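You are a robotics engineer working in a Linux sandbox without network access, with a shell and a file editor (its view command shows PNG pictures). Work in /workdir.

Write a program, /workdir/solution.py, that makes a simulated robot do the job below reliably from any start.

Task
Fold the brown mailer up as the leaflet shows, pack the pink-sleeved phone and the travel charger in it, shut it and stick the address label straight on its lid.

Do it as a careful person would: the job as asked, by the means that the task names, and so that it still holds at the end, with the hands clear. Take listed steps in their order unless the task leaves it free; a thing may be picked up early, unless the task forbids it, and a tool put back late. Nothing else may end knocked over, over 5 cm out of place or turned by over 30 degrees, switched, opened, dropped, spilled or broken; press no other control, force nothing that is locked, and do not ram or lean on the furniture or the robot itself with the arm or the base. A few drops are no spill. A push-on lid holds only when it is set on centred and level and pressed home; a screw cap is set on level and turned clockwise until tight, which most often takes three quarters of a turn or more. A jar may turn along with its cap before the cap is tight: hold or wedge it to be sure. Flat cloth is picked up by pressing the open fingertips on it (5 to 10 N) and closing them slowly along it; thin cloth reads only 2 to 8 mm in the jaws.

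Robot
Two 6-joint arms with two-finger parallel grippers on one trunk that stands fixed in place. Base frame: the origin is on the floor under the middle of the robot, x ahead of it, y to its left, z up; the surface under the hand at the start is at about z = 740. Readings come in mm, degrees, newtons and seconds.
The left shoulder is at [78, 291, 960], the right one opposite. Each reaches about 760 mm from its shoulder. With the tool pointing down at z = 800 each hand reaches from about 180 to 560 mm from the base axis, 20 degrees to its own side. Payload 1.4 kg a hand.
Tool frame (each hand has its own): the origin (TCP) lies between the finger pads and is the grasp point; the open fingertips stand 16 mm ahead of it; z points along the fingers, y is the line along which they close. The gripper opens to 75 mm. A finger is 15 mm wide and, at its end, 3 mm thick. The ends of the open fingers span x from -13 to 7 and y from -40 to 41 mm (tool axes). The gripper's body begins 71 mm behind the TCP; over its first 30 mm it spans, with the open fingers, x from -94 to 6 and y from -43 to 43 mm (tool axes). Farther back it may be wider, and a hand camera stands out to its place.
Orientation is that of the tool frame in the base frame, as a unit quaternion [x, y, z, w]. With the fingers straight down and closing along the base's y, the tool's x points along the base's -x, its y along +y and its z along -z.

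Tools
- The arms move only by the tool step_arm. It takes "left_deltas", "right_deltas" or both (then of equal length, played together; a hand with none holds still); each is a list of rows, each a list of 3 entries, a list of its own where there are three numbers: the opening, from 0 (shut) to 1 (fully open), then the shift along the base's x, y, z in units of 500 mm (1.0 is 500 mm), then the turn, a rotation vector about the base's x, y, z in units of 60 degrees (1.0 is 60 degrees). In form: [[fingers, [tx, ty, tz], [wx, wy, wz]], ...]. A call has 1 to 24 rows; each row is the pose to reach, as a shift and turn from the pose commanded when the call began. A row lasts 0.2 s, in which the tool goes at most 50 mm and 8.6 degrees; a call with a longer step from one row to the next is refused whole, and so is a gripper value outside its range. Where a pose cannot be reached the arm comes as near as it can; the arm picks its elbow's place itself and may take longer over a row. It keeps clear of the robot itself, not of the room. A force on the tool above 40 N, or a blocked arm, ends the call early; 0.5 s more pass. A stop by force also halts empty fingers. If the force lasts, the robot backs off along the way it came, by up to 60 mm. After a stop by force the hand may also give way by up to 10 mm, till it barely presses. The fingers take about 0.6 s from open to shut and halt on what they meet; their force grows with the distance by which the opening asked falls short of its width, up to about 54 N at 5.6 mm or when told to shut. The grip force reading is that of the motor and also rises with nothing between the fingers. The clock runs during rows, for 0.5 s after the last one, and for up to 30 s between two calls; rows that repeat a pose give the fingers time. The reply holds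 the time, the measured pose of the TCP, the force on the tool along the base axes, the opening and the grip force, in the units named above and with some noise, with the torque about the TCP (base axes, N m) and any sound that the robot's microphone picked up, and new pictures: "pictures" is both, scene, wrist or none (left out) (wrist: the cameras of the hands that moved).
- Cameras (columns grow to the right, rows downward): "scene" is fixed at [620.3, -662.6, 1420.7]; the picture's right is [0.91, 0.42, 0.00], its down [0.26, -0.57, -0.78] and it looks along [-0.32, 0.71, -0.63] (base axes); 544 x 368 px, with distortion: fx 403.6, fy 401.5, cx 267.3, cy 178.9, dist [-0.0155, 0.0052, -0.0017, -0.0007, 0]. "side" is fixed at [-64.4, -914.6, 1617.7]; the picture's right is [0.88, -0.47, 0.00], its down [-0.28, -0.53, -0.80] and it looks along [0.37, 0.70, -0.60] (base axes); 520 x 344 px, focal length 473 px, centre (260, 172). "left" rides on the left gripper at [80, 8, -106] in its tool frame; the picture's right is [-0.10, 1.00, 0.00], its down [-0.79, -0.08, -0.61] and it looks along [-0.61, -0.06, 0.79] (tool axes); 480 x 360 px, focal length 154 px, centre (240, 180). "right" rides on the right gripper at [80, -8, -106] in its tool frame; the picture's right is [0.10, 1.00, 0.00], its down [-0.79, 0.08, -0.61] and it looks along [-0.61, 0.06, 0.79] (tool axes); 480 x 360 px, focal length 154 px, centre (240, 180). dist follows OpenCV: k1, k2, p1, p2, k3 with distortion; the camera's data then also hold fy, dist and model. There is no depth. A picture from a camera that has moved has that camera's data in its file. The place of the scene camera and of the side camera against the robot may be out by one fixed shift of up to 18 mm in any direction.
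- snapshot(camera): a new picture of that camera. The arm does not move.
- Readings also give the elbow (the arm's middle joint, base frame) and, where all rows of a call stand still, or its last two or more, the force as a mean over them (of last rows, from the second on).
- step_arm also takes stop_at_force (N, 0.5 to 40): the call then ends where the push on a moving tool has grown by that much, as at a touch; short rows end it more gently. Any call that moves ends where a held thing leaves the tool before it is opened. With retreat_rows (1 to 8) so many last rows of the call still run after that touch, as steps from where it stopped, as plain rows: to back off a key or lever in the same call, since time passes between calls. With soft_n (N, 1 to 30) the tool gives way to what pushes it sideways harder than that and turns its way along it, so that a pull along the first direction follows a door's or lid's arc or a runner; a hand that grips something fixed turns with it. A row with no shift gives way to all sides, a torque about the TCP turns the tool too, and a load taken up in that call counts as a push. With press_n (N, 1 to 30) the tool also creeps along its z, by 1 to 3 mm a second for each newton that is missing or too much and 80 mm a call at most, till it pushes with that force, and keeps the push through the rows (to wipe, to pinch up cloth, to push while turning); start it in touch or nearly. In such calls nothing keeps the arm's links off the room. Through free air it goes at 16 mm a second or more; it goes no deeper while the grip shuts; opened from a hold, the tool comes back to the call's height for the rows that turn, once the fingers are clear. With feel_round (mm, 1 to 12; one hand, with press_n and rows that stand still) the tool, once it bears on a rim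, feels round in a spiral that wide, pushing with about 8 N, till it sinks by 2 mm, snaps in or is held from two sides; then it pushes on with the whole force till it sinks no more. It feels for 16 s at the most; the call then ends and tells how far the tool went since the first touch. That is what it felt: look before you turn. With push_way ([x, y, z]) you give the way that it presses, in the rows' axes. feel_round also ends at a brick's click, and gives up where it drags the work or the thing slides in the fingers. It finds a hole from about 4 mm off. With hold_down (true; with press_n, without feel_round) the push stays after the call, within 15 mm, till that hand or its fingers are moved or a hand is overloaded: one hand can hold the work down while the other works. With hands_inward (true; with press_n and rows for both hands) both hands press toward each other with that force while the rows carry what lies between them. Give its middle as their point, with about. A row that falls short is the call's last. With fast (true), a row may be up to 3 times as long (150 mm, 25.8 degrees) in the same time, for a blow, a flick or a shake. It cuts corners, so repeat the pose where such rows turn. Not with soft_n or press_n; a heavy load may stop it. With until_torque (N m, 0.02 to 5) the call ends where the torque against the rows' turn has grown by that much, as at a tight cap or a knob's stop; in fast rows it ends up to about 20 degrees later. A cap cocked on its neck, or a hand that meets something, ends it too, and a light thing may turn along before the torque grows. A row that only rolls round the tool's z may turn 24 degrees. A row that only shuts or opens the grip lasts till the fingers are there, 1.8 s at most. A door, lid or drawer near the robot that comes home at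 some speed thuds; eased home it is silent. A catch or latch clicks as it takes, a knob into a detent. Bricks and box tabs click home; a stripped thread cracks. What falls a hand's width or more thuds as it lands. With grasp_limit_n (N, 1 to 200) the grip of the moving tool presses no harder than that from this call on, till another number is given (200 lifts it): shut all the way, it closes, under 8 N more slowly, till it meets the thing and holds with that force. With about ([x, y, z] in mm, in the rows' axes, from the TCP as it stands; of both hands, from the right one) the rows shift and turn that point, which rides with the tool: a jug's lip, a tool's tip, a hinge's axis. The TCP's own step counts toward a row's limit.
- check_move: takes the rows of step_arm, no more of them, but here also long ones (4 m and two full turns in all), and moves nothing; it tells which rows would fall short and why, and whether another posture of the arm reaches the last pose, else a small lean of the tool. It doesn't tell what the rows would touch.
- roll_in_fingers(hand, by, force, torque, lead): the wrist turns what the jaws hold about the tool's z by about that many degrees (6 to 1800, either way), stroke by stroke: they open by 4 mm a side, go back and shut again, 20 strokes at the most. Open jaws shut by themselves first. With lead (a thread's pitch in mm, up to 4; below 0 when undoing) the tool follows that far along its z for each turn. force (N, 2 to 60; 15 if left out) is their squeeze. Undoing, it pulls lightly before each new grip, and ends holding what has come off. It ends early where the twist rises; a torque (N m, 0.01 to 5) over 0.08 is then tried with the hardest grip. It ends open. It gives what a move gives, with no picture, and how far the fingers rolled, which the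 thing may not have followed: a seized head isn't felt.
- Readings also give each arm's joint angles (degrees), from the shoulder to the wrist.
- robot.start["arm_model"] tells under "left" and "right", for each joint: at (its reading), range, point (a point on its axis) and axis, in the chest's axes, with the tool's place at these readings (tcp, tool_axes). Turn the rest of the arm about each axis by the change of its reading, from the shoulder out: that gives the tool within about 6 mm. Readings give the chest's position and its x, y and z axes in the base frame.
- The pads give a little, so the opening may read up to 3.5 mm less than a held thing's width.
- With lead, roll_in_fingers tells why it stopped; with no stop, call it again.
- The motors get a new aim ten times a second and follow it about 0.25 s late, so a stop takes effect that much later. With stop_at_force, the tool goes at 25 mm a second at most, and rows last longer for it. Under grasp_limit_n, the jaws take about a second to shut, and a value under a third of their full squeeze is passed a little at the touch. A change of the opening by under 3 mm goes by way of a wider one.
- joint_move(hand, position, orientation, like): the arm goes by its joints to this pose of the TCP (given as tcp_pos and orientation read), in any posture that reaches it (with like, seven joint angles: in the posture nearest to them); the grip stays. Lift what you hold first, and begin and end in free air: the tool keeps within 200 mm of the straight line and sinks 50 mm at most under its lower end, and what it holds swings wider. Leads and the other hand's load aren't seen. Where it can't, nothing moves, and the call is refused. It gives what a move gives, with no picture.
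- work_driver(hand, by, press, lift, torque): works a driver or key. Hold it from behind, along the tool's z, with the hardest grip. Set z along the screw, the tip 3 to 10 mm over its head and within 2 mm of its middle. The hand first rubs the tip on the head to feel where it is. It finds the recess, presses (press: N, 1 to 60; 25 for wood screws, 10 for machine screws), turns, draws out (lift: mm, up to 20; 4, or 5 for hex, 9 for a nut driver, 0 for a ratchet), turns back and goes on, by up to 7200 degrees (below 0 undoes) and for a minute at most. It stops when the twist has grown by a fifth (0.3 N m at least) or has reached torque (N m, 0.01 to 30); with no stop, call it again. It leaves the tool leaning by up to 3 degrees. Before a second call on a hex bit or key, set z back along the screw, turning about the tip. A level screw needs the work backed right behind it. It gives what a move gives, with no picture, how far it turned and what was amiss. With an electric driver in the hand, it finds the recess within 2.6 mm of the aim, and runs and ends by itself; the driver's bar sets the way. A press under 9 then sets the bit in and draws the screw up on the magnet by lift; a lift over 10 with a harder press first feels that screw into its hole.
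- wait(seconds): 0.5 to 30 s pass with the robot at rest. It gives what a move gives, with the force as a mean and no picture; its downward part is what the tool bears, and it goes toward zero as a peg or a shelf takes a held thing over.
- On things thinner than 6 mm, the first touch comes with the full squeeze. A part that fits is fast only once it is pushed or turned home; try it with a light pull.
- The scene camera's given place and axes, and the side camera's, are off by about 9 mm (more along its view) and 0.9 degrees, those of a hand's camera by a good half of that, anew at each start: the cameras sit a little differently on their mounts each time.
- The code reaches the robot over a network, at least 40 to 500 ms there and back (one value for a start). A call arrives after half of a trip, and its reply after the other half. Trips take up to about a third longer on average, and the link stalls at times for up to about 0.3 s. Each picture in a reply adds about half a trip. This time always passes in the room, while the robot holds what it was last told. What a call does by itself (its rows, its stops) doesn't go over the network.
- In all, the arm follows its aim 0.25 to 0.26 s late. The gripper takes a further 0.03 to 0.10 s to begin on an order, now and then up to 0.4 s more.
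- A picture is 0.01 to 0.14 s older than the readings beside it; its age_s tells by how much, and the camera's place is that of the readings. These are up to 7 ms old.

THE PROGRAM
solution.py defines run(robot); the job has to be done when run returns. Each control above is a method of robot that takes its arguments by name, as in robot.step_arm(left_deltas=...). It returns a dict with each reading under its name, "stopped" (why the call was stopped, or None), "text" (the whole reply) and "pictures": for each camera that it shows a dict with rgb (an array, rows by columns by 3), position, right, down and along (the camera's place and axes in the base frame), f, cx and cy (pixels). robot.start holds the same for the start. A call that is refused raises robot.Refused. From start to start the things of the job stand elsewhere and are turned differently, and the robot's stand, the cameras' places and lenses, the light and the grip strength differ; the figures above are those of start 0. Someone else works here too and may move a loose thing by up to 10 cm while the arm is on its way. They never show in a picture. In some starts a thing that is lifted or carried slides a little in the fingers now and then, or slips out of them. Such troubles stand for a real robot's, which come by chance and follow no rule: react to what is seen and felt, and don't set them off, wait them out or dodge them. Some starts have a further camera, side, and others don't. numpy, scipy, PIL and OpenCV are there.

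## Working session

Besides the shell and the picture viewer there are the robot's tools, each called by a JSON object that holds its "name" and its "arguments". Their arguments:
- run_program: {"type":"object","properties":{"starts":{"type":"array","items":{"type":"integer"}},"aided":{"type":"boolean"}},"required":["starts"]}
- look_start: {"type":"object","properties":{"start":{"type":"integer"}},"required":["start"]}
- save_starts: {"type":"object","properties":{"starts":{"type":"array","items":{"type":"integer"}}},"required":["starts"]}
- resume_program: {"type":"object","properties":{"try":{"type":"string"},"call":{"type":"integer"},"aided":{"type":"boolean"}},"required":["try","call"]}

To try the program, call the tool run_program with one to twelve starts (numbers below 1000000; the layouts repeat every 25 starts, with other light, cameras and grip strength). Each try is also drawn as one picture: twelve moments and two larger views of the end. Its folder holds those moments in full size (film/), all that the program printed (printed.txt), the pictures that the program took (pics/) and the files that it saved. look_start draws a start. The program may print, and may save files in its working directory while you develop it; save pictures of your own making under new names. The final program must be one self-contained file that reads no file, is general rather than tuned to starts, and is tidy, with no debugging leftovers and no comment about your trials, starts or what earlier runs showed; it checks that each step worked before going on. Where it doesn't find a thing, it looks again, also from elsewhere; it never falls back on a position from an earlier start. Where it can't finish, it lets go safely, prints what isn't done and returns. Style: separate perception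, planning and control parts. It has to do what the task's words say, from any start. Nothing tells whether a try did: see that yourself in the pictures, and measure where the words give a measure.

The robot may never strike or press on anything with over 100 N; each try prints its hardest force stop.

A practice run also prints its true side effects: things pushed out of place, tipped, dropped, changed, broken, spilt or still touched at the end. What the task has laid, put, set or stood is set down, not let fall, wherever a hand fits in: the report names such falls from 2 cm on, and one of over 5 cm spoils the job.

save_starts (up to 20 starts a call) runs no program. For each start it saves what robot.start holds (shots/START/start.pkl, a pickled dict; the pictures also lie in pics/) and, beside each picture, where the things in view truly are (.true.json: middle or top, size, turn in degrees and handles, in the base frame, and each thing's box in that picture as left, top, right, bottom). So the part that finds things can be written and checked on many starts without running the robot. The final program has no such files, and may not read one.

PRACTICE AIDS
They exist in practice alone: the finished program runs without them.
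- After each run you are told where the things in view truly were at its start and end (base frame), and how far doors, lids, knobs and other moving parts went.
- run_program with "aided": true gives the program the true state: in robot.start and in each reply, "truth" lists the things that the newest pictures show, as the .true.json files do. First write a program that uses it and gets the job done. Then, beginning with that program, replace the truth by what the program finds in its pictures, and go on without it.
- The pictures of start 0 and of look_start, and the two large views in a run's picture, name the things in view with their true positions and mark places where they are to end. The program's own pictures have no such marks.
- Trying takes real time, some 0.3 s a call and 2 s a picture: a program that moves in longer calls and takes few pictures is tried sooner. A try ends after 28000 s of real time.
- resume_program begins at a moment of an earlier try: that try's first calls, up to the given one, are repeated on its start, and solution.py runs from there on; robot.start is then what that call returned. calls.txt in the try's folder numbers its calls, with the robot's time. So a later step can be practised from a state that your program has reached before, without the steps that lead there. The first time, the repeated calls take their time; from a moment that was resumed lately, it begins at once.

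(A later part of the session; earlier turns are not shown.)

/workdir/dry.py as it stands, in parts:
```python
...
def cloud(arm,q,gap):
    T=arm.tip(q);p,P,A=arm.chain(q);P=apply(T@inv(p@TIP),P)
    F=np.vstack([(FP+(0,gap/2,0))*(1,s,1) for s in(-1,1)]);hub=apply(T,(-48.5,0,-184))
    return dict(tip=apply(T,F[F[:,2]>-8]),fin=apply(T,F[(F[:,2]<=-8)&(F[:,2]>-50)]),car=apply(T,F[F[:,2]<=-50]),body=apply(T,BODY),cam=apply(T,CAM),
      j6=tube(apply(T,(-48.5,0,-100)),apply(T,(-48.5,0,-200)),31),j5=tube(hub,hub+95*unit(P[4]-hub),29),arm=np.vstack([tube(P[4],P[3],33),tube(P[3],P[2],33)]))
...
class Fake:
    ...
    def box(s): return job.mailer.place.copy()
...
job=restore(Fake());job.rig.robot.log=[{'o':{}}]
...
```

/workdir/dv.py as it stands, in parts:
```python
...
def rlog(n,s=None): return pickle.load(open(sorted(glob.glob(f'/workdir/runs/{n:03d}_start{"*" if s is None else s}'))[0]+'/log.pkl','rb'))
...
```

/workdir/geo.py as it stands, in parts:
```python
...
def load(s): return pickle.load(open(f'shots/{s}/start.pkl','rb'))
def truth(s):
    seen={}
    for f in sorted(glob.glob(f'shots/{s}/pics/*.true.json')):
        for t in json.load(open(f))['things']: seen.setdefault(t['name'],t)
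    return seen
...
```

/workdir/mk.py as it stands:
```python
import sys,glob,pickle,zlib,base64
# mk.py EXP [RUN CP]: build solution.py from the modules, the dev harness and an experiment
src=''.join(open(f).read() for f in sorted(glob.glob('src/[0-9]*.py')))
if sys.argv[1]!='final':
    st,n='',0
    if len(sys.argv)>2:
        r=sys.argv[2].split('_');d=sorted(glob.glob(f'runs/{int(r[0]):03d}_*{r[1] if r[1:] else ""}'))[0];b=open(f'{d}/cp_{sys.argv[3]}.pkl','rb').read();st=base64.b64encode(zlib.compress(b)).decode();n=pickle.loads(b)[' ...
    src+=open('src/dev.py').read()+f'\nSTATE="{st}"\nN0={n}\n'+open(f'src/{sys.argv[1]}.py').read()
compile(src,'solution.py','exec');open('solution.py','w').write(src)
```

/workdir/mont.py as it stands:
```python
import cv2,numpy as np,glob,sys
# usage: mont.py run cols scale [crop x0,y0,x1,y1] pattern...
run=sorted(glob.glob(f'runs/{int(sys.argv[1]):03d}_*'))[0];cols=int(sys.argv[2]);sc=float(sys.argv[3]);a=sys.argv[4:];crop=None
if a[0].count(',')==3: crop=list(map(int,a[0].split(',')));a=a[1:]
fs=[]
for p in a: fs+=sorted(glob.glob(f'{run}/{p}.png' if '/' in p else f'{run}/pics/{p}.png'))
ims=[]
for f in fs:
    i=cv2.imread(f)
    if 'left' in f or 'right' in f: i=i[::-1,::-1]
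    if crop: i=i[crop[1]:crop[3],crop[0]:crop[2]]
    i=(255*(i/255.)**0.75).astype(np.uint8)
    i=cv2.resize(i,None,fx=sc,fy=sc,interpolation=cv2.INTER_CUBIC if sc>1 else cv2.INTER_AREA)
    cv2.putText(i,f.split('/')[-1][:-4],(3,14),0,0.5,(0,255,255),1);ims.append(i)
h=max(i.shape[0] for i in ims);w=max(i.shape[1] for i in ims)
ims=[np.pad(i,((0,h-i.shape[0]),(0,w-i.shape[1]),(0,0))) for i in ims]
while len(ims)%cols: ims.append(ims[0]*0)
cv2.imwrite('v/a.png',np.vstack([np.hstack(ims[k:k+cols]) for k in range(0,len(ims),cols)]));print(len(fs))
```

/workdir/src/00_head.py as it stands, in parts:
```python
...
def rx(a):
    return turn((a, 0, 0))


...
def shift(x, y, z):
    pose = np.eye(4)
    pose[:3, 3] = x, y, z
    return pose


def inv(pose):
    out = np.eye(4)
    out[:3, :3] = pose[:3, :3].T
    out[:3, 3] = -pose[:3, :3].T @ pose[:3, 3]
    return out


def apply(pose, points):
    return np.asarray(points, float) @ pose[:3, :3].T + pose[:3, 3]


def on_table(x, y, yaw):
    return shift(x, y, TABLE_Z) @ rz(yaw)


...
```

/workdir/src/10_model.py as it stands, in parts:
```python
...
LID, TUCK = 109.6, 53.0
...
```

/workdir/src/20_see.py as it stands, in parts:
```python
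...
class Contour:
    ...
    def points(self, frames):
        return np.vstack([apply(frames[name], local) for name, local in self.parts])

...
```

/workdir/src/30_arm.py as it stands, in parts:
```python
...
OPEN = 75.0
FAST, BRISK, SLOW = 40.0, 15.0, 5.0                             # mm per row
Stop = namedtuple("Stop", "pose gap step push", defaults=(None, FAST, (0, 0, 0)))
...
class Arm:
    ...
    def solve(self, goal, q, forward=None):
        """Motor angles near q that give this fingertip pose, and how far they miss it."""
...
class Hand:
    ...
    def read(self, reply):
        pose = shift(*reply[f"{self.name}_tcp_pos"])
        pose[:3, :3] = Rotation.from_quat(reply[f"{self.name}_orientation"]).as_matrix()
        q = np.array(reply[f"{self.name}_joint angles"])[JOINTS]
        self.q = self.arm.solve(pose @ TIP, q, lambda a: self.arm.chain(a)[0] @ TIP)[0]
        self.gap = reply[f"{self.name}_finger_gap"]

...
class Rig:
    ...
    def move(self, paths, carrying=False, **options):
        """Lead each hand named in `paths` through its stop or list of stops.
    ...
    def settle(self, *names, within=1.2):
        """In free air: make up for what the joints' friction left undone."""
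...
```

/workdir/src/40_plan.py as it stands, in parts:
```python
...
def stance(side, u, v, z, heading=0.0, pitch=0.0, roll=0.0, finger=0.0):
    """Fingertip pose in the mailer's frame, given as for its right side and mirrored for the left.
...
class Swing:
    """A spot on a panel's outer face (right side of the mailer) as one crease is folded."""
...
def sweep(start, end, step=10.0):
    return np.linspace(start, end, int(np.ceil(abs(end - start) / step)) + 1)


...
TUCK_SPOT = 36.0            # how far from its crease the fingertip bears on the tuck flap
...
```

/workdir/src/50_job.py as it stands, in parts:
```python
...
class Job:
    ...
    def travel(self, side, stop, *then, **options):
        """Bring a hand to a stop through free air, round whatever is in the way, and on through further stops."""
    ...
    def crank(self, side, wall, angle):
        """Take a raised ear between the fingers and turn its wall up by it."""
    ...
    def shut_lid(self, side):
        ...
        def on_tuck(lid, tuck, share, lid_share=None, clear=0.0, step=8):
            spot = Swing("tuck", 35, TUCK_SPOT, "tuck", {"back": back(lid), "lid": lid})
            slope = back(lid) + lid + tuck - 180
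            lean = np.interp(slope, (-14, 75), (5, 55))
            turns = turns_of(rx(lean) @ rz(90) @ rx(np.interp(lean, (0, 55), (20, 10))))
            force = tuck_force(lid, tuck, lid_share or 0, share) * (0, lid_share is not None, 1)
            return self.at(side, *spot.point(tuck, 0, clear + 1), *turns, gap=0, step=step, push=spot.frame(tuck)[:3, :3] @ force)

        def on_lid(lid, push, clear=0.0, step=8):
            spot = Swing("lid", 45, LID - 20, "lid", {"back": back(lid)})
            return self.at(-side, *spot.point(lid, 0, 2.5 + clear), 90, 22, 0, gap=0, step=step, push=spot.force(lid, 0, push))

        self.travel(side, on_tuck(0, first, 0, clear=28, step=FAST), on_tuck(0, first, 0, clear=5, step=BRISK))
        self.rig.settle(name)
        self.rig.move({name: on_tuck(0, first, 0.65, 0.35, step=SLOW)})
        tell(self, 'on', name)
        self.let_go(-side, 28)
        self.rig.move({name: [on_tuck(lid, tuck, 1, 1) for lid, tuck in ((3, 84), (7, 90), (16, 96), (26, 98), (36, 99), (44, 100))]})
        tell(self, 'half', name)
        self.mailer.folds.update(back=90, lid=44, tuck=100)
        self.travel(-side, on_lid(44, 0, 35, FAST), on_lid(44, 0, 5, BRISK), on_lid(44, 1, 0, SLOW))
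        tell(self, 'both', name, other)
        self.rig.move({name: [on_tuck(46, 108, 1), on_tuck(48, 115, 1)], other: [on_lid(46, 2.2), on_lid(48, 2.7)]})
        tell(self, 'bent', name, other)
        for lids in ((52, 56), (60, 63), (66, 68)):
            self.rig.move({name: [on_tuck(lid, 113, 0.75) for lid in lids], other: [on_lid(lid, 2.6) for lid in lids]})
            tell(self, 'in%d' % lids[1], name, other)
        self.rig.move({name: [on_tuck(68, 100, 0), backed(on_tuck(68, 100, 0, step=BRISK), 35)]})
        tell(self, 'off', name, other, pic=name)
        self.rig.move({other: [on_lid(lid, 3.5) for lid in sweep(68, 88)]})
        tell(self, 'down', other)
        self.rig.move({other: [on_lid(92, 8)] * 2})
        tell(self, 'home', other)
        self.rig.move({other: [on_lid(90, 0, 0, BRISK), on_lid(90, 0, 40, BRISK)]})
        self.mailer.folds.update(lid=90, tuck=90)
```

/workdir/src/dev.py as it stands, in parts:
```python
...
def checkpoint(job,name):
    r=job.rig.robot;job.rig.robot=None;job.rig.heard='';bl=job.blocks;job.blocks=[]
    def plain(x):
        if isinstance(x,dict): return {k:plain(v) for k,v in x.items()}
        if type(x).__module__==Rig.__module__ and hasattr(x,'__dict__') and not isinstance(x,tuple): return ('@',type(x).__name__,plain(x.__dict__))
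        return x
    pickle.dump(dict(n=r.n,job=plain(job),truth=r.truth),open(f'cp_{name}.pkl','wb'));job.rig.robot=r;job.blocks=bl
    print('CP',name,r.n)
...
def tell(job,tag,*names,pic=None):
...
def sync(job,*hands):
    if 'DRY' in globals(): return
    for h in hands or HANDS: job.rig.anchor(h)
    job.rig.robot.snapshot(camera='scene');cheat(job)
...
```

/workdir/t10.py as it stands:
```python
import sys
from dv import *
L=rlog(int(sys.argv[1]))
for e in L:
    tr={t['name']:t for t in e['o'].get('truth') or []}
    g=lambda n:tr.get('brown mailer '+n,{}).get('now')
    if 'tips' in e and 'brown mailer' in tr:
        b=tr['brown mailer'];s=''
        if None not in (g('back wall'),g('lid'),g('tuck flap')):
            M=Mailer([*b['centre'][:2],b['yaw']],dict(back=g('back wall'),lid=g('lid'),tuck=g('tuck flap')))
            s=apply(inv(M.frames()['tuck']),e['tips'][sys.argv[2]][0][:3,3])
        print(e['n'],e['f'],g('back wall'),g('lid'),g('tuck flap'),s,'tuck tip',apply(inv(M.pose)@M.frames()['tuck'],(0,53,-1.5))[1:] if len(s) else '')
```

{"name": "resume_program", "arguments": {"try": "063_start2", "call": 377, "aided": true}}

```text
start 2: the program ran to its end; ended at 955 s after 22 calls; force stops 0; side effects: none; picture: runs/066_start2/film.png
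truly, at the start (base frame, mm): brown mailer middle [395.0, -31.0, 741.0], turned -90.0 degrees; pink-sleeved phone middle [289.0, 353.0, 748.0], turned 93.0 degrees; brown mailer inside top [399.0, -31.0, 743.0], turned -90.0 degrees; travel charger middle [466.0, 368.0, 749.0], turned -29.0 degrees; address label middle [326.0, -352.0, 815.0], turned -87.0 degrees; brown mailer front wall middle [310.0, -31.0, 741.0], turned to 0.0 degrees (shut 90.0, open 0.0); brown mailer right front ear middle [311.0, -151.0, 741.0], turned to -0.0 degrees (shut 90.0, open 0.0); brown mailer right outer wall middle [396.0, -159.0, 741.0], turned to -0.0 degrees (shut 90.0, open 0.0); brown mailer right wall top middle [396.0, -191.0, 741.0], turned to 0.0 degrees (shut 90.0, open 0.0); brown mailer left front ear middle [311.0, 88.0, 741.0], turned to -0.0 degrees (shut 90.0, open 0.0); brown mailer right inner wall middle [396.0, -223.0, 741.0], turned to 0.0 degrees (shut 90.0, open 0.0); brown mailer back wall middle [481.0, -31.0, 741.0], turned to -0.0 degrees (shut 90.0, open 0.0); brown mailer left inner wall middle [395.0, 161.0, 741.0], turned to 0.0 degrees (shut 90.0, open 0.0); brown mailer right back ear middle [480.0, -151.0, 741.0], turned to 0.0 degrees (shut 90.0, open 0.0); brown mailer left wall top middle [395.0, 129.0, 741.0], turned to 0.0 degrees (shut 90.0, open 0.0); brown mailer left outer wall middle [395.0, 96.0, 741.0], turned to -0.0 degrees (shut 90.0, open 0.0)
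truly, at the end (base frame, mm): brown mailer middle [400.0, -1.0, 741.0], turned -96.0 degrees; pink-sleeved phone middle [397.0, 2.0, 751.0], turned -95.0 degrees; brown mailer inside top [404.0, -1.0, 743.0], turned -96.0 degrees; travel charger middle [394.0, 2.0, 769.0], turned -95.0 degrees; address label middle [326.0, -352.0, 815.0], turned -87.0 degrees; brown mailer right lid wing middle [389.0, -86.0, 817.0], turned to 92.1 degrees (shut 90.0, open 0.0); brown mailer right wall top middle [390.0, -95.0, 800.0], turned to 83.7 degrees (shut 90.0, open 0.0); brown mailer left lid wing middle [408.0, 85.0, 817.0], turned to 92.5 degrees (shut 90.0, open 0.0); brown mailer left wall top middle [410.0, 94.0, 800.0], turned to 87.2 degrees (shut 90.0, open 0.0); brown mailer right outer wall middle [389.0, -99.0, 771.0], turned to 89.5 degrees (shut 90.0, open 0.0); brown mailer right inner wall middle [390.0, -91.0, 772.0], turned to 95.5 degrees (shut 90.0, open 0.0); label feeder middle [369.0, -350.0, 777.0], turned -87.0 degrees; brown mailer left outer wall middle [410.0, 97.0, 771.0], turned to 89.5 degrees (shut 90.0, open 0.0); brown mailer left inner wall middle [409.0, 90.0, 771.0], turned to 92.1 degrees (shut 90.0, open 0.0); brown mailer tuck flap middle [344.0, 5.0, 863.0], turned to 47.3 degrees (shut 90.0, open 0.0); brown mailer lid middle [412.0, -2.0, 833.0], turned to 51.2 degrees (shut 90.0, open 0.0)
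truly, parts that move: brown mailer front wall turns from 90 (shut) to 0 (open) degrees: 0 at the start, 0 to 89.1 on the way, 89.1 at the end; brown mailer right front ear turns from 90 (shut) to 0 (open) degrees: -0 at the start, -0 to 89.5 on the way, 89.5 at the end; brown mailer right outer wall turns from 90 (shut) to 0 (open) degrees: -0 at the start, -0 to 89.5 on the way, 89.5 at the end; brown mailer right wall top turns from 90 (shut) to 0 (open) degrees: 0 at the start, 0 to 83.8 on the way, 83.7 at the end; brown mailer left front ear turns from 90 (shut) to 0 (open) degrees: -0 at the start, -0 to 89.5 on the way, 89.5 at the end; brown mailer right inner wall turns from 90 (shut) to 0 (open) degrees: 0 at the start, 0 to 95.5 on the way, 95.5 at the end; brown mailer back wall turns from 90 (shut) to 0 (open) degrees: -0 at the start, -0 to 90.8 on the way, 90.8 at the end; brown mailer left inner wall turns from 90 (shut) to 0 (open) degrees: 0 at the start, 0 to 92.1 on the way, 92.1 at the end
tuck r[68.2 27.9 179.3] e[0.2 -2.8 -0.2] F[-1.9 3. -1.8] g2 | 386,2,742 -87 t0 rfe=90 row=90 rwt=84 riw=96 bw=86 rbe=90 lwt=87 low=90 llw=93 rlw=92 tf=78
on l[-35.7 32.9 179.3] e[-0.7 -1.4 -1.8] F[-0. 0.3 -3.1] g0 | 386,2,741 -87 t0 liw=92
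half l[-38. -41.3 108.8] e[-3. 1.6 -2. ] F[0. 1.4 -1.5] g0 | fw=89 bw=89 lid=46 tf=101
both l[-38.1 -41.8 108.2] e[-3.1 1. -2.6] F[0.1 1.7 -1.5] g0 r[45.9 -6.2 125.2] e[0.9 -3.3 -1.6] F[0. -0.5 -0.3] g0 | 
bent l[-40.3 -34.8 99.6] e[-5.3 3. 0.4] F[0.6 3.2 -0.7] g0 r[46.7 -13.1 120.3] e[1.7 -5.6 -2.3] F[0.1 -1.4 -1.3] g0 | 398,0,741 -95 t0 lid=53 tf=90
in56 l[-41.3 -39.3 88.2] e[-6.3 4.3 2.2] F[1.1 1.9 -0.2] g0 r[46.2 -19.6 111.3] e[1.2 -4.1 -1.8] F[0.1 -1.3 -1.3] g0 | lid=60 tf=86
in63 l[-41.1 -43. 77.3] e[-6.1 3.2 3.6] F[0.8 2.5 -0.3] g0 r[46.4 -24.8 101.6] e[1.4 -3.3 -2.2] F[-0.1 -0.8 -1.9] g0 | 398,0,741 -96 t0 lid=66 tf=83
in68 l[-41.6 -42.6 67.8] e[-6.6 4.4 3.2] F[0.5 1.5 0. ] g0 r[47.1 -28.9 94.5] e[2.1 -3.8 -2.4] F[-0.1 -0.6 -1.9] g0 | 399,0,741 -96 t0 lid=71
off l[-41.8 -83.7 84.8] e[-0.7 -0.4 -0.9] F[-0.2 -0.9 1.1] g0 r[47.6 -29.5 94.2] e[2.6 -4.4 -2.7] F[-0.2 -0.7 -1.7] g0 | 400,-1,741 -96 t0 fw=89 row=90 rwt=84 lfe=90 riw=96 bw=89 lwt=87 llw=92 lid=71 rlw=92 tf=59
down r[47.6 -37.1 67.7] e[2.6 -4.2 1. ] F[-0.6 0.6 -4.9] g0 | lid=86 tf=45
home r[47.4 -37.1 66. ] e[2.4 -3.9 5.5] F[-1.1 1.2 -11.4] g0 | tf=32
rest r[42.2 -29.1 105.3] e[-2.8 4. 1.7] F[0.1 -0.2 -0.4] g0 | fw=89 row=90 rwt=84 lfe=90 riw=96 bw=91 lwt=87 llw=92 lid=64 rlw=92 tf=47
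rest l[-210.1 -38.9 150.1] e[-0.1 1.1 0.1] F[-0. -0.1 -0.4] g0 | row=90 rwt=84 riw=96 liw=92 lwt=87 low=90 llw=92 lid=51 rlw=92 tf=47
CP s 399
calls 399 real 81
```

```bash
cd /workdir
python3 - <<'EOF'
s=open('src/50_job.py').read()
s=s.replace('''Swing("tuck", 35, TUCK_SPOT''','''Swing("tuck", 8, TUCK_SPOT''').replace('''Swing("lid", 45, LID - 20, "lid"''','''Swing("lid", 12, 38, "lid"''')
s=s.replace("on_lid(44, 1, 0, SLOW)","on_lid(44, 2.5, 0, SLOW)").replace("[on_lid(46, 2.2), on_lid(48, 2.7)]","[on_lid(46, 4.5), on_lid(48, 6)]").replace("on_lid(lid, 2.6)","on_lid(lid, 5.5)")
s=s.replace("[on_lid(lid, 3.5) for lid in sweep(68, 88)]","[on_lid(lid, 8) for lid in sweep(68, 88)]").replace("on_lid(92, 8)","on_lid(92, 14)")
s=s.replace("[on_tuck(lid, 113, 0.75) for","[on_tuck(lid, 113, 0.8) for")
open('src/50_job.py','w').write(s)
EOF
python3 mk.py x23 63 w && python3 dry.py -c14
```

```text
resume 063_start2 377
   let_go:1093 r 7 fin/wingR:12@1
   shut_lid:1219 l 16 car/OTHER:15@13 body/OTHER:16@15
   shut_lid:1227 l 2 fin/front:12@1
   shut_lid:1227 l 2 fin/front:2@1
   shut_lid:1229 l 5 fin/front:9@0
dry ok
```

```bash
cd /workdir && sed -i 's/Swing("tuck", 8, TUCK_SPOT/Swing("tuck", 18, TUCK_SPOT/; s/Swing("lid", 12, 38/Swing("lid", 4, 38/' src/50_job.py && python3 mk.py x23 63 w && python3 dry.py -c14
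```

```text
resume 063_start2 377
   let_go:1093 r 7 fin/wingR:12@1
   shut_lid:1227 l 2 fin/front:12@1
   shut_lid:1227 l 2 fin/front:2@1
   shut_lid:1229 l 5 fin/front:9@0
dry ok
```

{"name": "resume_program", "arguments": {"try": "063_start2", "call": 377, "aided": true}}

```text
start 2: the program ran to its end; ended at 956 s after 24 calls; force stops 0; side effects: none; picture: runs/067_start2/film.png
truly, at the start (base frame, mm): brown mailer middle [395.0, -31.0, 741.0], turned -90.0 degrees; pink-sleeved phone middle [289.0, 353.0, 748.0], turned 93.0 degrees; brown mailer inside top [399.0, -31.0, 743.0], turned -90.0 degrees; travel charger middle [466.0, 368.0, 749.0], turned -29.0 degrees; address label middle [326.0, -352.0, 815.0], turned -87.0 degrees; brown mailer front wall middle [310.0, -31.0, 741.0], turned to 0.0 degrees (shut 90.0, open 0.0); brown mailer right front ear middle [311.0, -151.0, 741.0], turned to -0.0 degrees (shut 90.0, open 0.0); brown mailer right outer wall middle [396.0, -159.0, 741.0], turned to -0.0 degrees (shut 90.0, open 0.0); brown mailer right wall top middle [396.0, -191.0, 741.0], turned to 0.0 degrees (shut 90.0, open 0.0); brown mailer left front ear middle [311.0, 88.0, 741.0], turned to -0.0 degrees (shut 90.0, open 0.0); brown mailer right inner wall middle [396.0, -223.0, 741.0], turned to 0.0 degrees (shut 90.0, open 0.0); brown mailer back wall middle [481.0, -31.0, 741.0], turned to -0.0 degrees (shut 90.0, open 0.0); brown mailer left inner wall middle [395.0, 161.0, 741.0], turned to 0.0 degrees (shut 90.0, open 0.0); brown mailer right back ear middle [480.0, -151.0, 741.0], turned to 0.0 degrees (shut 90.0, open 0.0); brown mailer left wall top middle [395.0, 129.0, 741.0], turned to 0.0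 degrees (shut 90.0, open 0.0); brown mailer left outer wall middle [395.0, 96.0, 741.0], turned to -0.0 degrees (shut 90.0, open 0.0)
truly, at the end (base frame, mm): pink-sleeved phone middle [384.0, 6.0, 751.0], turned -88.0 degrees; address label middle [326.0, -352.0, 815.0], turned -87.0 degrees; brown mailer left wall top middle [383.0, 98.0, 800.0], turned to 87.1 degrees (shut 90.0, open 0.0); brown mailer right wall top middle [392.0, -92.0, 800.0], turned to 83.7 degrees (shut 90.0, open 0.0); brown mailer left outer wall middle [383.0, 102.0, 771.0], turned to 89.5 degrees (shut 90.0, open 0.0); brown mailer right outer wall middle [392.0, -95.0, 771.0], turned to 89.5 degrees (shut 90.0, open 0.0); brown mailer left inner wall middle [383.0, 95.0, 771.0], turned to 92.1 degrees (shut 90.0, open 0.0); brown mailer left lid wing middle [385.0, 89.0, 776.0], turned to 92.6 degrees (shut 90.0, open 0.0); brown mailer right inner wall middle [391.0, -88.0, 772.0], turned to 95.5 degrees (shut 90.0, open 0.0); brown mailer right lid wing middle [392.0, -83.0, 776.0], turned to 92.2 degrees (shut 90.0, open 0.0); label feeder middle [369.0, -350.0, 777.0], turned -87.0 degrees; brown mailer lid middle [388.0, 3.0, 797.0], turned to 91.9 degrees (shut 90.0, open 0.0); brown mailer front wall middle [330.0, 1.0, 770.0], turned to 89.1 degrees (shut 90.0, open 0.0); brown mailer tuck flap middle [334.0, 1.0, 769.0], turned to 87.5 degrees (shut 90.0, open 0.0); brown mailer back wall middle [444.0, 6.0, 771.0], turned to 90.5 degrees (shut 90.0, open 0.0); pink polishing cloth middle [590.0, -394.0, 758.0]
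truly, parts that move: brown mailer front wall turns from 90 (shut) to 0 (open) degrees: 0 at the start, 0 to 89.1 on the way, 89.1 at the end; brown mailer right front ear turns from 90 (shut) to 0 (open) degrees: -0 at the start, -0 to 89.5 on the way, 89.5 at the end; brown mailer right outer wall turns from 90 (shut) to 0 (open) degrees: -0 at the start, -0 to 89.5 on the way, 89.5 at the end; brown mailer right wall top turns from 90 (shut) to 0 (open) degrees: 0 at the start, 0 to 83.8 on the way, 83.7 at the end; brown mailer left front ear turns from 90 (shut) to 0 (open) degrees: -0 at the start, -0 to 89.5 on the way, 89.5 at the end; brown mailer right inner wall turns from 90 (shut) to 0 (open) degrees: 0 at the start, 0 to 95.5 on the way, 95.5 at the end; brown mailer back wall turns from 90 (shut) to 0 (open) degrees: -0 at the start, -0 to 90.5 on the way, 90.5 at the end; brown mailer left inner wall turns from 90 (shut) to 0 (open) degrees: 0 at the start, 0 to 92.1 on the way, 92.1 at the end
tuck r[67.4 28.1 179.2] e[-0.6 -2.6 -0.4] F[-0.5 0.9 -1.3] g2 | 387,3,742 -87 t0 rfe=90 row=90 rwt=84 riw=96 bw=86 rbe=90 lwt=87 low=90 llw=93 rlw=92 tf=77
on l[-19.1 33.9 179.3] e[-1.1 -0.4 -1.8] F[0. 0. -3.] g0 | 387,3,741 -87 t0 liw=92
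half l[-22.1 -40.8 109.1] e[-4.1 2.1 -1.7] F[0.1 2. -2.8] g0 | fw=89 bw=89 lid=47 tf=98
both l[-22.1 -41.2 108.5] e[-4.1 1.6 -2.3] F[0.1 2.2 -2.9] g0 r[3.4 30.6 90.3] e[-0.6 -2.4 0.6] F[0.4 -2. -1.4] g0 | 
bent l[-23.1 -38. 96.7] e[-5.1 -0.1 -2.5] F[0.5 4.5 -0.7] g0 r[4.5 27.3 89.1] e[0.5 -3.6 1.1] F[-0.1 -3.7 -4.9] g0 | lid=51 tf=112
in56 l[-22.6 -42.2 86.3] e[-4.6 1.5 0.3] F[0.8 3.5 -0.3] g0 r[4.8 24.5 85.4] e[0.8 -2.7 1.2] F[-0.1 -2.8 -5.1] g0 | lid=58
in63 l[-23. -45.1 73.4] e[-5. 1.1 -0.3] F[1.2 4.6 -0.6] g0 r[4.4 22. 80.6] e[0.4 -2.4 0.2] F[-0. -2.3 -5.1] g0 | lid=65
in68 l[-23. -45.9 63. ] e[-5. 1.1 -1.6] F[0.9 4.2 -0. ] g0 r[4.7 20.3 77.1] e[0.7 -2.4 -0.5] F[0. -2.1 -4.7] g0 | lid=71
off l[-24.4 -83. 84.5] e[-0.4 0.3 -1.2] F[0.5 0. 0.4] g0 r[4.6 20. 76.7] e[0.6 -2.8 -0.9] F[0.1 -2.1 -4.5] g0 | fw=89 row=90 rwt=84 lfe=90 riw=96 bw=89 liw=92 lwt=87 llw=93 lid=71 rlw=92 tf=100
down r[6.4 16.9 60.9] e[2.4 -1.7 -4. ] F[0.1 -0.4 -7. ] g0 | lid=92 tf=88
home r[5.5 16.3 60.9] e[1.5 -2. -1.3] F[-0.2 0.6 -13.7] g0 | 
rest r[ 4.8 17.8 105. ] e[0.8 -0.7 1.4] F[-0.1 0.1 -0.7] g0 | fw=89 row=90 rwt=84 lfe=90 riw=96 bw=90 liw=92 lwt=87 llw=93 lid=92 rlw=92 tf=88
rest l[-210.1 -36.9 148.8] e[-0.1 3.1 -1.2] F[-0.1 -0.4 0.2] g0 | fw=89 row=90 rwt=84 riw=96 liw=92 lwt=87 low=90 llw=93 lid=92 rlw=92 tf=88
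CP s 401
calls 401 real 68
```

```bash
cd /workdir
python3 - <<'EOF'
from dv import *
L=rlog(67)
T={}
for e in L:
    for t in e['o'].get('truth') or []: T[t['name']]=t
for n in ('address label','label feeder','brown mailer lid','brown mailer'): print(T.get(n))
print(list(T))
EOF
python3 mont.py 67 2 1.8 '47[0-9]_right' '47[0-9]_left'
```

```text
{'name': 'address label', 'centre': [326.0, -352.0, 815.0], 'size': [60.0, 80.0, 0.0], 'yaw': -87.0, 'tilt': 0, 'foot_top_z': [814.0, 816.0], 'n': 401}
{'name': 'label feeder', 'centre': [369.0, -350.0, 777.0], 'size': [120.0, 118.0, 75.0], 'yaw': -87.0, 'tilt': 0, 'foot_top_z': [740.0, 815.0], 'n': 401}
{'name': 'brown mailer lid', 'centre': [388.0, 3.0, 797.0], 'moves': 'turns', 'axis': [0.04, -1.0, 0.0], 'pivot': [443.0, 6.0, 799.0], 'now': 91.9, 'shut_open': [90.0, 0.0], 'n': 401}
{'name': 'brown mailer', 'centre': [387.0, 3.0, 741.0], 'size': [196.0, 113.0, 3.0], 'yaw': -87.0, 'tilt': 0, 'foot_top_z': [740.0, 743.0], 'n': 401}
['brown mailer', 'pink-sleeved phone', 'travel charger', 'address label', 'brown mailer tuck flap', 'brown mailer right lid wing', 'brown mailer lid', 'brown mailer left lid wing', 'brown mailer left wall top', 'brown mailer right wall top', 'brown mailer left outer wall', 'brown mailer left inner wall', 'brown mailer right back ear', 'brown mailer right inner wall', 'brown mailer right outer wall', 'brown mailer back wall', 'brown mailer right front ear', 'brown mailer front wall', 'brown mailer left front ear', 'label feeder']
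2
```

View /workdir/v/a.png

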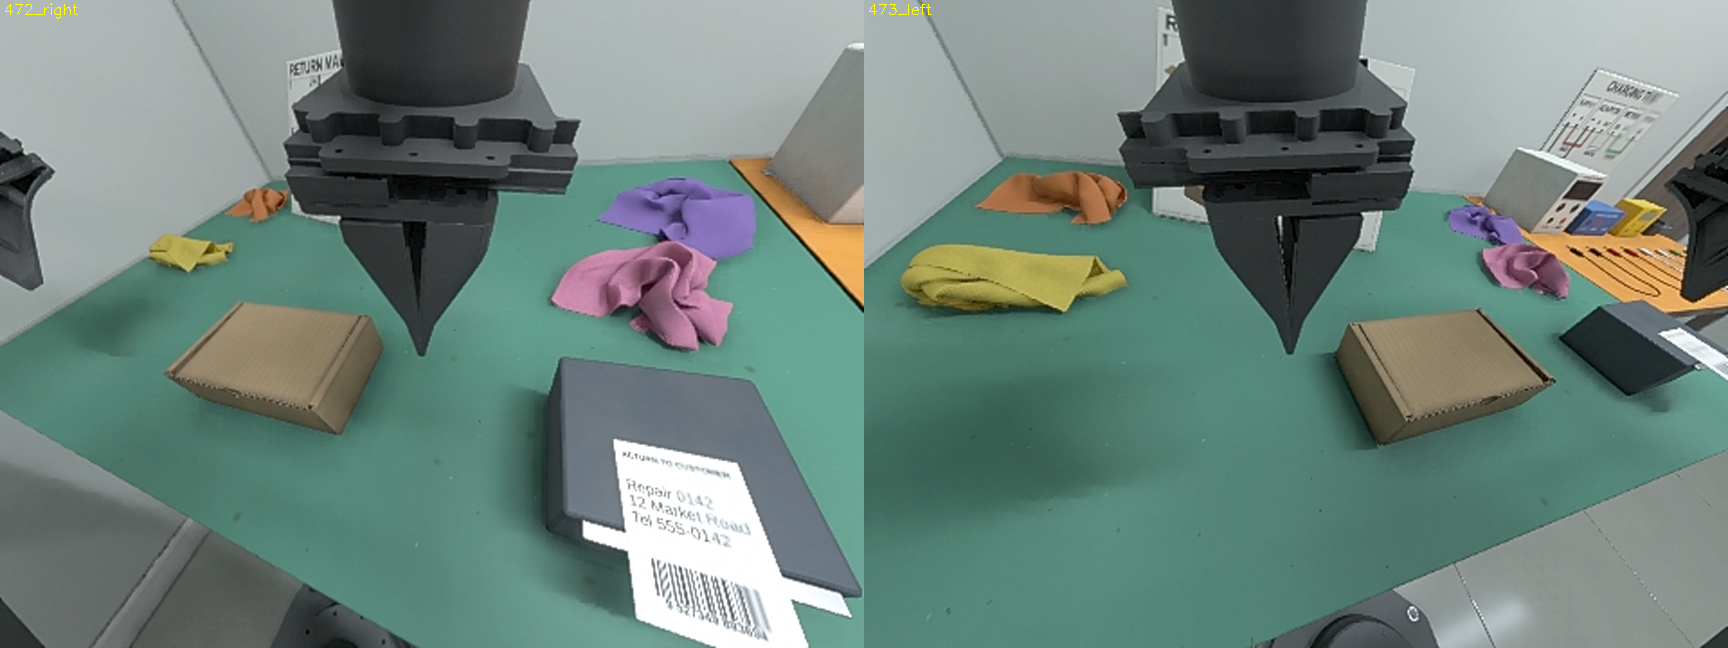

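```bash
cd /workdir && cat geo.py | head -40; python3 - <<'EOF'
import json,glob,numpy as np,pickle
for s in range(25):
    T={}
    for f in glob.glob(f'shots/{s}/pics/*.true.json'):
        d=json.load(open(f));d=d['things'] if isinstance(d,dict) and 'things' in d else d
        for t in d: T[t['name']]=t
    g=lambda n:(T[n]['centre'][:2]+[T[n].get('yaw')]) if n in T else None
    st=pickle.load(open(f'shots/{s}/start.pkl','rb'))
    f=lambda v:'None' if v is None else '(%d,%d,%d)'%tuple(v)
    print(s,'lab',f(g('address label')),'feed',f(g('label feeder')),'box',f(g('brown mailer')),'ph',f(g('pink-sleeved phone')),'ch',f(g('travel charger')),'chest',np.round(st['chest position'][:2]),[k[0] for k in st['pictures']])
EOF
```

```text
import numpy as np, cv2, pickle, json, glob
def ray(c,u,v):
    x=(u-c['cx'])/c['f']; y=(v-c['cy'])/c.get('fy',c['f'])
    d=np.array(c['right'])*x+np.array(c['down'])*y+np.array(c['along'])
    return d/np.linalg.norm(d)
def hit(c,u,v,z):
    d=ray(c,u,v);p=np.array(c['position']);return p+d*(z-p[2])/d[2]
def proj(c,P):
    P=np.asarray(P,float)-np.array(c['position'])
    z=P@np.array(c['along']);x=P@np.array(c['right'])/z;y=P@np.array(c['down'])/z
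    if 'dist' in c:
        k1,k2,p1,p2,k3=c['dist'];r2=x*x+y*y;g=1+k1*r2+k2*r2*r2+k3*r2**3
        x,y=x*g+2*p1*x*y+p2*(r2+2*x*x),y*g+p1*(r2+2*y*y)+2*p2*x*y
    return np.stack([c['cx']+c['f']*x,c['cy']+c.get('fy',c['f'])*y],-1)
def load(s): return pickle.load(open(f'shots/{s}/start.pkl','rb'))
def truth(s):
    seen={}
    for f in sorted(glob.glob(f'shots/{s}/pics/*.true.json')):
        for t in json.load(open(f))['things']: seen.setdefault(t['name'],t)
    return seen
def top(c,x0=100,x1=1100,y0=-700,y1=700,res=1.5,z=741):
    xs=np.arange(x1,x0,-res);ys=np.arange(y1,y0,-res)
    X,Y=np.meshgrid(xs,ys,indexing='ij')
    uv=proj(c,np.stack([X,Y,X*0+z],-1)).astype(np.float32)
    return cv2.remap(c['rgb'],uv[...,0],uv[...,1],cv2.INTER_CUBIC)
0 lab (313,-327,-85) feed None box (465,80,96) ph (312,358,101) ch (215,243,48) chest [ 0. -0.] ['s', 'r', 'l', 's']
1 lab (301,-481,-80) feed (343,-474,-80) box (433,-201,-59) ph (493,304,91) ch (511,95,175) chest [0. 0.] ['s', 'r', 'l', 's']
2 lab (326,-352,-87) feed None box (395,-31,-90) ph (289,353,93) ch (466,368,-29) chest [ 0. -0.] ['s', 'r', 'l', 's']
3 lab (386,-332,-116) feed (424,-351,-116) box (405,33,-97) ph (470,474,-42) ch (377,301,-147) chest [ 0. -0.] ['s', 'r', 'l', 's']
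4 lab (412,-398,-125) feed None box (514,86,160) ph (442,330,-39) ch (559,335,-98) chest [-0.  0.] ['s', 'r', 'l', 's']
5 lab (438,-289,-64) feed None box (424,85,-90) ph (377,398,-102) ch (531,326,-129) chest [-0.  0.] ['s', 'r', 'l', 's']
6 lab (435,-446,-85) feed (478,-443,-85) box (521,-64,38) ph (535,202,153) ch (451,310,8) chest [-0.  0.] ['s', 'r', 'l', 's']
7 lab (248,-292,-61) feed (286,-271,-61) box (478,49,179) ph (341,196,43) ch (361,309,-6) chest [-0.  0.] ['s', 'r', 'l', 's']
8 lab (467,-341,-82) feed None box (450,-41,-64) ph (418,342,-82) ch (527,249,-69) chest [-0. -0.] ['s', 'r', 'l', 's']
9 lab (356,-334,-77) feed (398,-325,-77) box (350,92,-68) ph (472,357,17) ch (337,366,69) chest [-0. -0.] ['s', 'r', 'l', 's']
10 lab (356,-456,-62) feed None box (480,-20,-150) ph (393,413,-150) ch (509,222,-32) chest [0. 0.] ['s', 'r', 'l', 's']
11 lab (438,-191,-117) feed (476,-210,-117) box (477,48,-54) ph (429,484,-128) ch (437,301,4) chest [-0. -0.] ['s', 'r', 'l', 's']
12 lab (352,-476,-102) feed None box (508,-56,87) ph (363,241,168) ch (424,139,139) chest [ 0. -0.] ['s', 'r', 'l', 's']
13 lab (387,-311,-65) feed (425,-293,-65) box (458,-6,-34) ph (290,374,-107) ch (458,419,136) chest [0. 0.] ['s', 'r', 'l', 's']
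14 lab (322,-439,-91) feed None box (420,-90,-86) ph (322,374,-86) ch (453,190,-63) chest [ 0. -0.] ['s', 'r', 'l', 's']
15 lab (362,-275,-114) feed (401,-293,-114) box (425,5,-84) ph (405,371,-124) ch (519,326,-158) chest [ 0. -0.] ['s', 'r', 'l', 's']
16 lab (341,-324,-98) feed (384,-330,-98) box (521,8,134) ph (376,262,159) ch (549,286,-119) chest [ 0. -0.] ['s', 'r', 'l', 's']
17 lab (330,-287,-82) feed (372,-280,-82) box (378,92,-89) ph (335,391,88) ch (476,354,65) chest [ 0. -0.] ['s', 'r', 'l', 's']
18 lab (402,-392,-121) feed (439,-414,-121) box (475,-107,-48) ph (353,182,115) ch (462,147,81) chest [0. 0.] ['s', 'r', 'l', 's']
19 lab (294,-356,-89) feed (337,-355,-89) box (480,66,-152) ph (331,246,101) ch (452,325,29) chest [-0. -0.] ['s', 'r', 'l', 's']
20 lab (415,-405,-89) feed None box (459,-73,-74) ph (631,177,47) ch (497,285,-159) chest [-0.  0.] ['s', 'r', 'l', 's']
21 lab (329,-454,-59) feed None box (411,-96,-129) ph (305,146,-111) ch (304,313,-79) chest [0. 0.] ['s', 'r', 'l', 's']
22 lab (275,-352,-103) feed None box (411,-37,62) ph (293,322,-48) ch (438,276,151) chest [ 0. -0.] ['s', 'r', 'l', 's']
23 lab (348,-296,-84) feed None box (364,64,-110) ph (339,480,176) ch (277,317,-107) chest [ 0. -0.] ['s', 'r', 'l', 's']
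24 lab (308,-375,-118) feed (346,-395,-118) box (478,-124,-32) ph (321,112,109) ch (489,174,164) chest [ 0. -0.] ['s', 'r', 'l', 's']
```

```bash
cd /workdir && cat > t11.py <<'EOF'
from dry import *
import geo
H=job.rig['right']
for s in range(25):
    t=geo.truth(s)['address label'];P=on_table(*t['centre'][:2],t['yaw']);o=f"{s:2d} {t['centre'][:2]} {t['yaw']}:"
    for hd in (90,-90):
        o+=' | '
        for lean in (0,15,25,35,45,55,65):
            g=P@shift(0,-28,72)@rx(lean)@stance(1,0,0,0,hd);best=(-999,0,0)
            for sd in ([0,10,120,0,90,hd*-.9],[-20,-20,150,30,90,hd*-.9],[20,20,100,40,90,0]):
                q,m=H.arm.solve(g,np.array(sd,float));mg=np.minimum(q-H.arm.limits[0],H.arm.limits[1]-q).min()-m
                if mg>best[0]:
                    C=np.vstack([v for k,v in cloud(H.arm,q,20).items() if k!='arm']);p0=H.arm.points[0];low=C[C[:,2]<1010]
                    best=(mg,np.linalg.norm(low[:,:2]-p0[:2],axis=1).min())
            o+=' %2d/%3d'%(max(best[0],-9),best[1]) if best[0]>0 else '   --  '
    print(o)
print(H.arm.points,H.arm.limits)
EOF
python3 t11.py
```

```text
 0 [313.0, -327.0] -85.0: |  28/178 19/140  9/109  0/ 81   --     --     --   |  39/184 25/156 16/139  8/117  0/ 98   --     --  
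 1 [301.0, -481.0] -80.0: |    --     --     --     --     --     --     --   |  44/207 50/179 45/163 42/150 39/141 33/134 22/131
 2 [326.0, -352.0] -87.0: |  23/191 22/154 12/123  2/ 96   --     --     --   |  43/201 29/174 21/159 12/138  5/120   --     --  
 3 [386.0, -332.0] -116.0: |  44/260 43/230 34/206 26/185 18/167 12/152  9/142 |  14/236 12/206 11/177 10/150  3/128   --     --  
 4 [412.0, -398.0] -125.0: |  41/298 52/268 42/244 33/223 25/205 19/191 15/180 |  14/274 13/244 12/215 12/188 12/166  4/148   --  
 5 [438.0, -289.0] -64.0: |   9/279  7/251  6/227  5/201  6/181  7/164  0/151 |  39/310 58/273 48/251 39/230 32/213 26/198 22/188
 6 [435.0, -446.0] -85.0: |   7/300  4/272  3/251  3/226  3/206  5/190  9/177 |  36/331 55/295 55/272 47/252 39/235 33/221 29/211
 7 [248.0, -292.0] -61.0: |  13/ 97  7/ 65   --     --     --     --     --   |  28/126 19/ 90 14/ 67 11/ 46  9/ 27 10/ 13 15/  2
 8 [467.0, -341.0] -82.0: |  20/326 20/291 19/260 19/233 20/210 14/192  0/179 |  37/339 51/312 50/291 40/266 31/245 24/229 17/217
 9 [356.0, -334.0] -77.0: |  16/209 14/177 13/147  7/121   --     --     --   |  46/230 37/203 28/179 20/158 13/140  7/125  4/114
10 [356.0, -456.0] -62.0: |    --     --     --     --     --     --     --   |  40/234 49/212 54/201 53/193 43/187 32/184 22/182
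11 [438.0, -191.0] -117.0: |  35/302 50/272 59/254 56/239 46/227 37/218 27/211 |    --     --     --     --     --     --     --  
12 [352.0, -476.0] -102.0: |  16/251 14/220 13/190 12/164  6/141   --     --   |  43/273 47/245 37/221 28/200 21/182 14/167 11/156
13 [387.0, -311.0] -65.0: |   7/225  4/198  2/176  0/152  0/132   --     --   |  44/257 46/220 38/197 31/177 24/160 19/146 16/136
14 [322.0, -439.0] -91.0: |   8/196  4/168  1/145   --     --     --     --   |  46/227 40/190 32/168 25/147 19/130 15/115 12/105
15 [362.0, -275.0] -114.0: |  46/231 41/194 34/172 27/152 21/135 16/121 13/111 |   5/199  1/172   --     --     --     --     --  
16 [341.0, -324.0] -98.0: |  42/210 28/181 18/152  8/126   --     --     --   |  35/210 26/174 16/144  6/117   --     --     --  
17 [330.0, -287.0] -82.0: |  33/198 23/160 13/130  3/103   --     --     --   |  41/199 26/171 17/144  7/119   --     --     --  
18 [402.0, -392.0] -121.0: |  42/285 48/258 38/239 29/218 20/199 14/183 10/172 |  18/269 17/235 17/204 17/178  9/155  1/137   --  
19 [294.0, -356.0] -89.0: |  24/161 16/123  7/ 93   --     --     --     --   |  36/171 24/145 16/130  8/111  2/ 93   --     --  
20 [415.0, -405.0] -89.0: |  17/282 15/250 15/220 14/193 13/171  5/153   --   |  41/302 53/275 43/252 33/231 25/213 19/198 15/187
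21 [329.0, -454.0] -59.0: |    --     --     --     --     --     --     --   |  42/207 49/190 52/182 53/177 42/175 33/175 24/175
22 [275.0, -352.0] -103.0: |  29/150 15/119  7/ 89   --     --     --     --   |  30/150 16/120  7/ 91   --     --     --     --  
23 [348.0, -296.0] -84.0: |  33/215 27/178 16/147  6/120   --     --     --   |  43/217 30/188 20/161 10/135  1/114   --     --  
24 [308.0, -375.0] -118.0: |  40/189 26/161 17/144  8/121  0/102   --     --   |  27/183 20/144 10/113  0/ 86   --     --     --  
[[  60.  -300.1  919.1]
 [  76.3 -288.6  960. ]
 [ 160.6 -229.1 1203. ]
 [ 366.8  -83.9 1196.6]
 [ 399.2  -61.  1122.7]
 [ 366.9  -83.6 1087.3]] [[-148.  -88.    2.  -88.    2. -118.]
 [ 173.  118.  175.   88.  178.  118.]]
```

```bash
cd /workdir && cat > src/x24.py <<'EOF'
def experiment(job,r):
    G=job.rig;sync(job);job.tabs=0;job.mailer.folds.update(lid=91,tuck=89,back=90);h='right'
    t=r.truth['address label'];P=on_table(*t['centre'][:2],t['yaw']);lean=25
    def S(v,z,gap,step=SLOW,f=None): return Stop(P@shift(0,v,z)@rx(lean)@shift(0,gap/2 if f is None else f,0)@stance(1,0,0,0,90),gap,step)
    def T(tag,pic='left right'):
        tell(job,tag,pic=pic)
        if 'DRY' not in globals(): print('   ',apply(inv(P),G[h].place),G[h].gap,{k:r.truth['address label'].get(k) for k in('centre','yaw','tilt','foot_top_z')})
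    job.travel(-1,Stop(on_table(300,-190,-90)@stance(-1,0,0,75,60,50,0),OPEN))
    job.travel(1,S(-58,115,50,FAST),S(-41,66,50,BRISK));G.settle(h);T('before')
    G.move({h:[S(-34,64,50,2),S(-29,67,50,2),S(-26,73,50,2)]});T('under')
    G.move({h:[S(-23,79,50,2),S(-20,84,40,2)]});T('raised')
    G.move({h:[S(-20,84,g) for g in (32,24,16,8,0,0)]});T('shut');checkpoint(job,'g')
    G.move({h:[S(-20,100,0,4),S(-12,125,0,4)]});T('peel')
    G.move({h:[S(0,160,0,5)]});T('up');checkpoint(job,'u')
EOF
python3 mk.py x24 67 s && python3 dry.py -c14 -v
```

```text
resume 067_start2 401
    travel:905 left 17 q [ 66.2  37.7 102.4 -11.3  97.2   3.5] margin 36.6 3 step 6.0
   travel:905 l 17 car/OTHER:19@16
    travel:905 right 26 q [ -3.5 -15.5 160.5  10.5  87.8 -95.1] margin 14.5 2 step 8.0
   travel:905 r 26 fin/OTHER:16@1
    experiment:1313 right 11 q [ -2.9 -13.8 156.   12.2  88.  -94.6] margin 15.5 2 step 1.0
    experiment:1314 right 6 q [ -2.9 -15.3 154.4  15.2  88.  -94.7] margin 19.4 2 step 1.0
    experiment:1315 right 6 q [ -3.9 -18.8 159.8  13.6  87.2 -95.8] margin 15.2 2 step 2.0
    experiment:1316 right 11 q [ -3.2 -23.9 150.8  27.3  87.7 -94.9] margin 16.7 2 step 2.0
    experiment:1317 right 8 q [ -2.8 -23.6 142.5  35.9  88.1 -94.5] margin 23.2 5 step 1.0
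dry ok
```

```bash
cd /workdir && python3 - <<'EOF'
s=open('src/x24.py').read()
a="    job.travel(-1,Stop(on_table(300,-190,-90)@stance(-1,0,0,75,60,50,0),OPEN))\n"
s=s.replace(a,'').replace("G.settle(h);T('before')","G.settle(h)\n    job.travel(-1,Stop(on_table(300,-190,-90)@stance(-1,0,0,100,80,45,0),OPEN));T('before')")
open('src/x24.py','w').write(s)
EOF
python3 mk.py x24 67 s && python3 dry.py -c25
```

```text
resume 067_start2 401
   experiment:1316 r 11 body/OTHER:29@7
   experiment:1317 r 8 body/OTHER:29@1
dry ok
```

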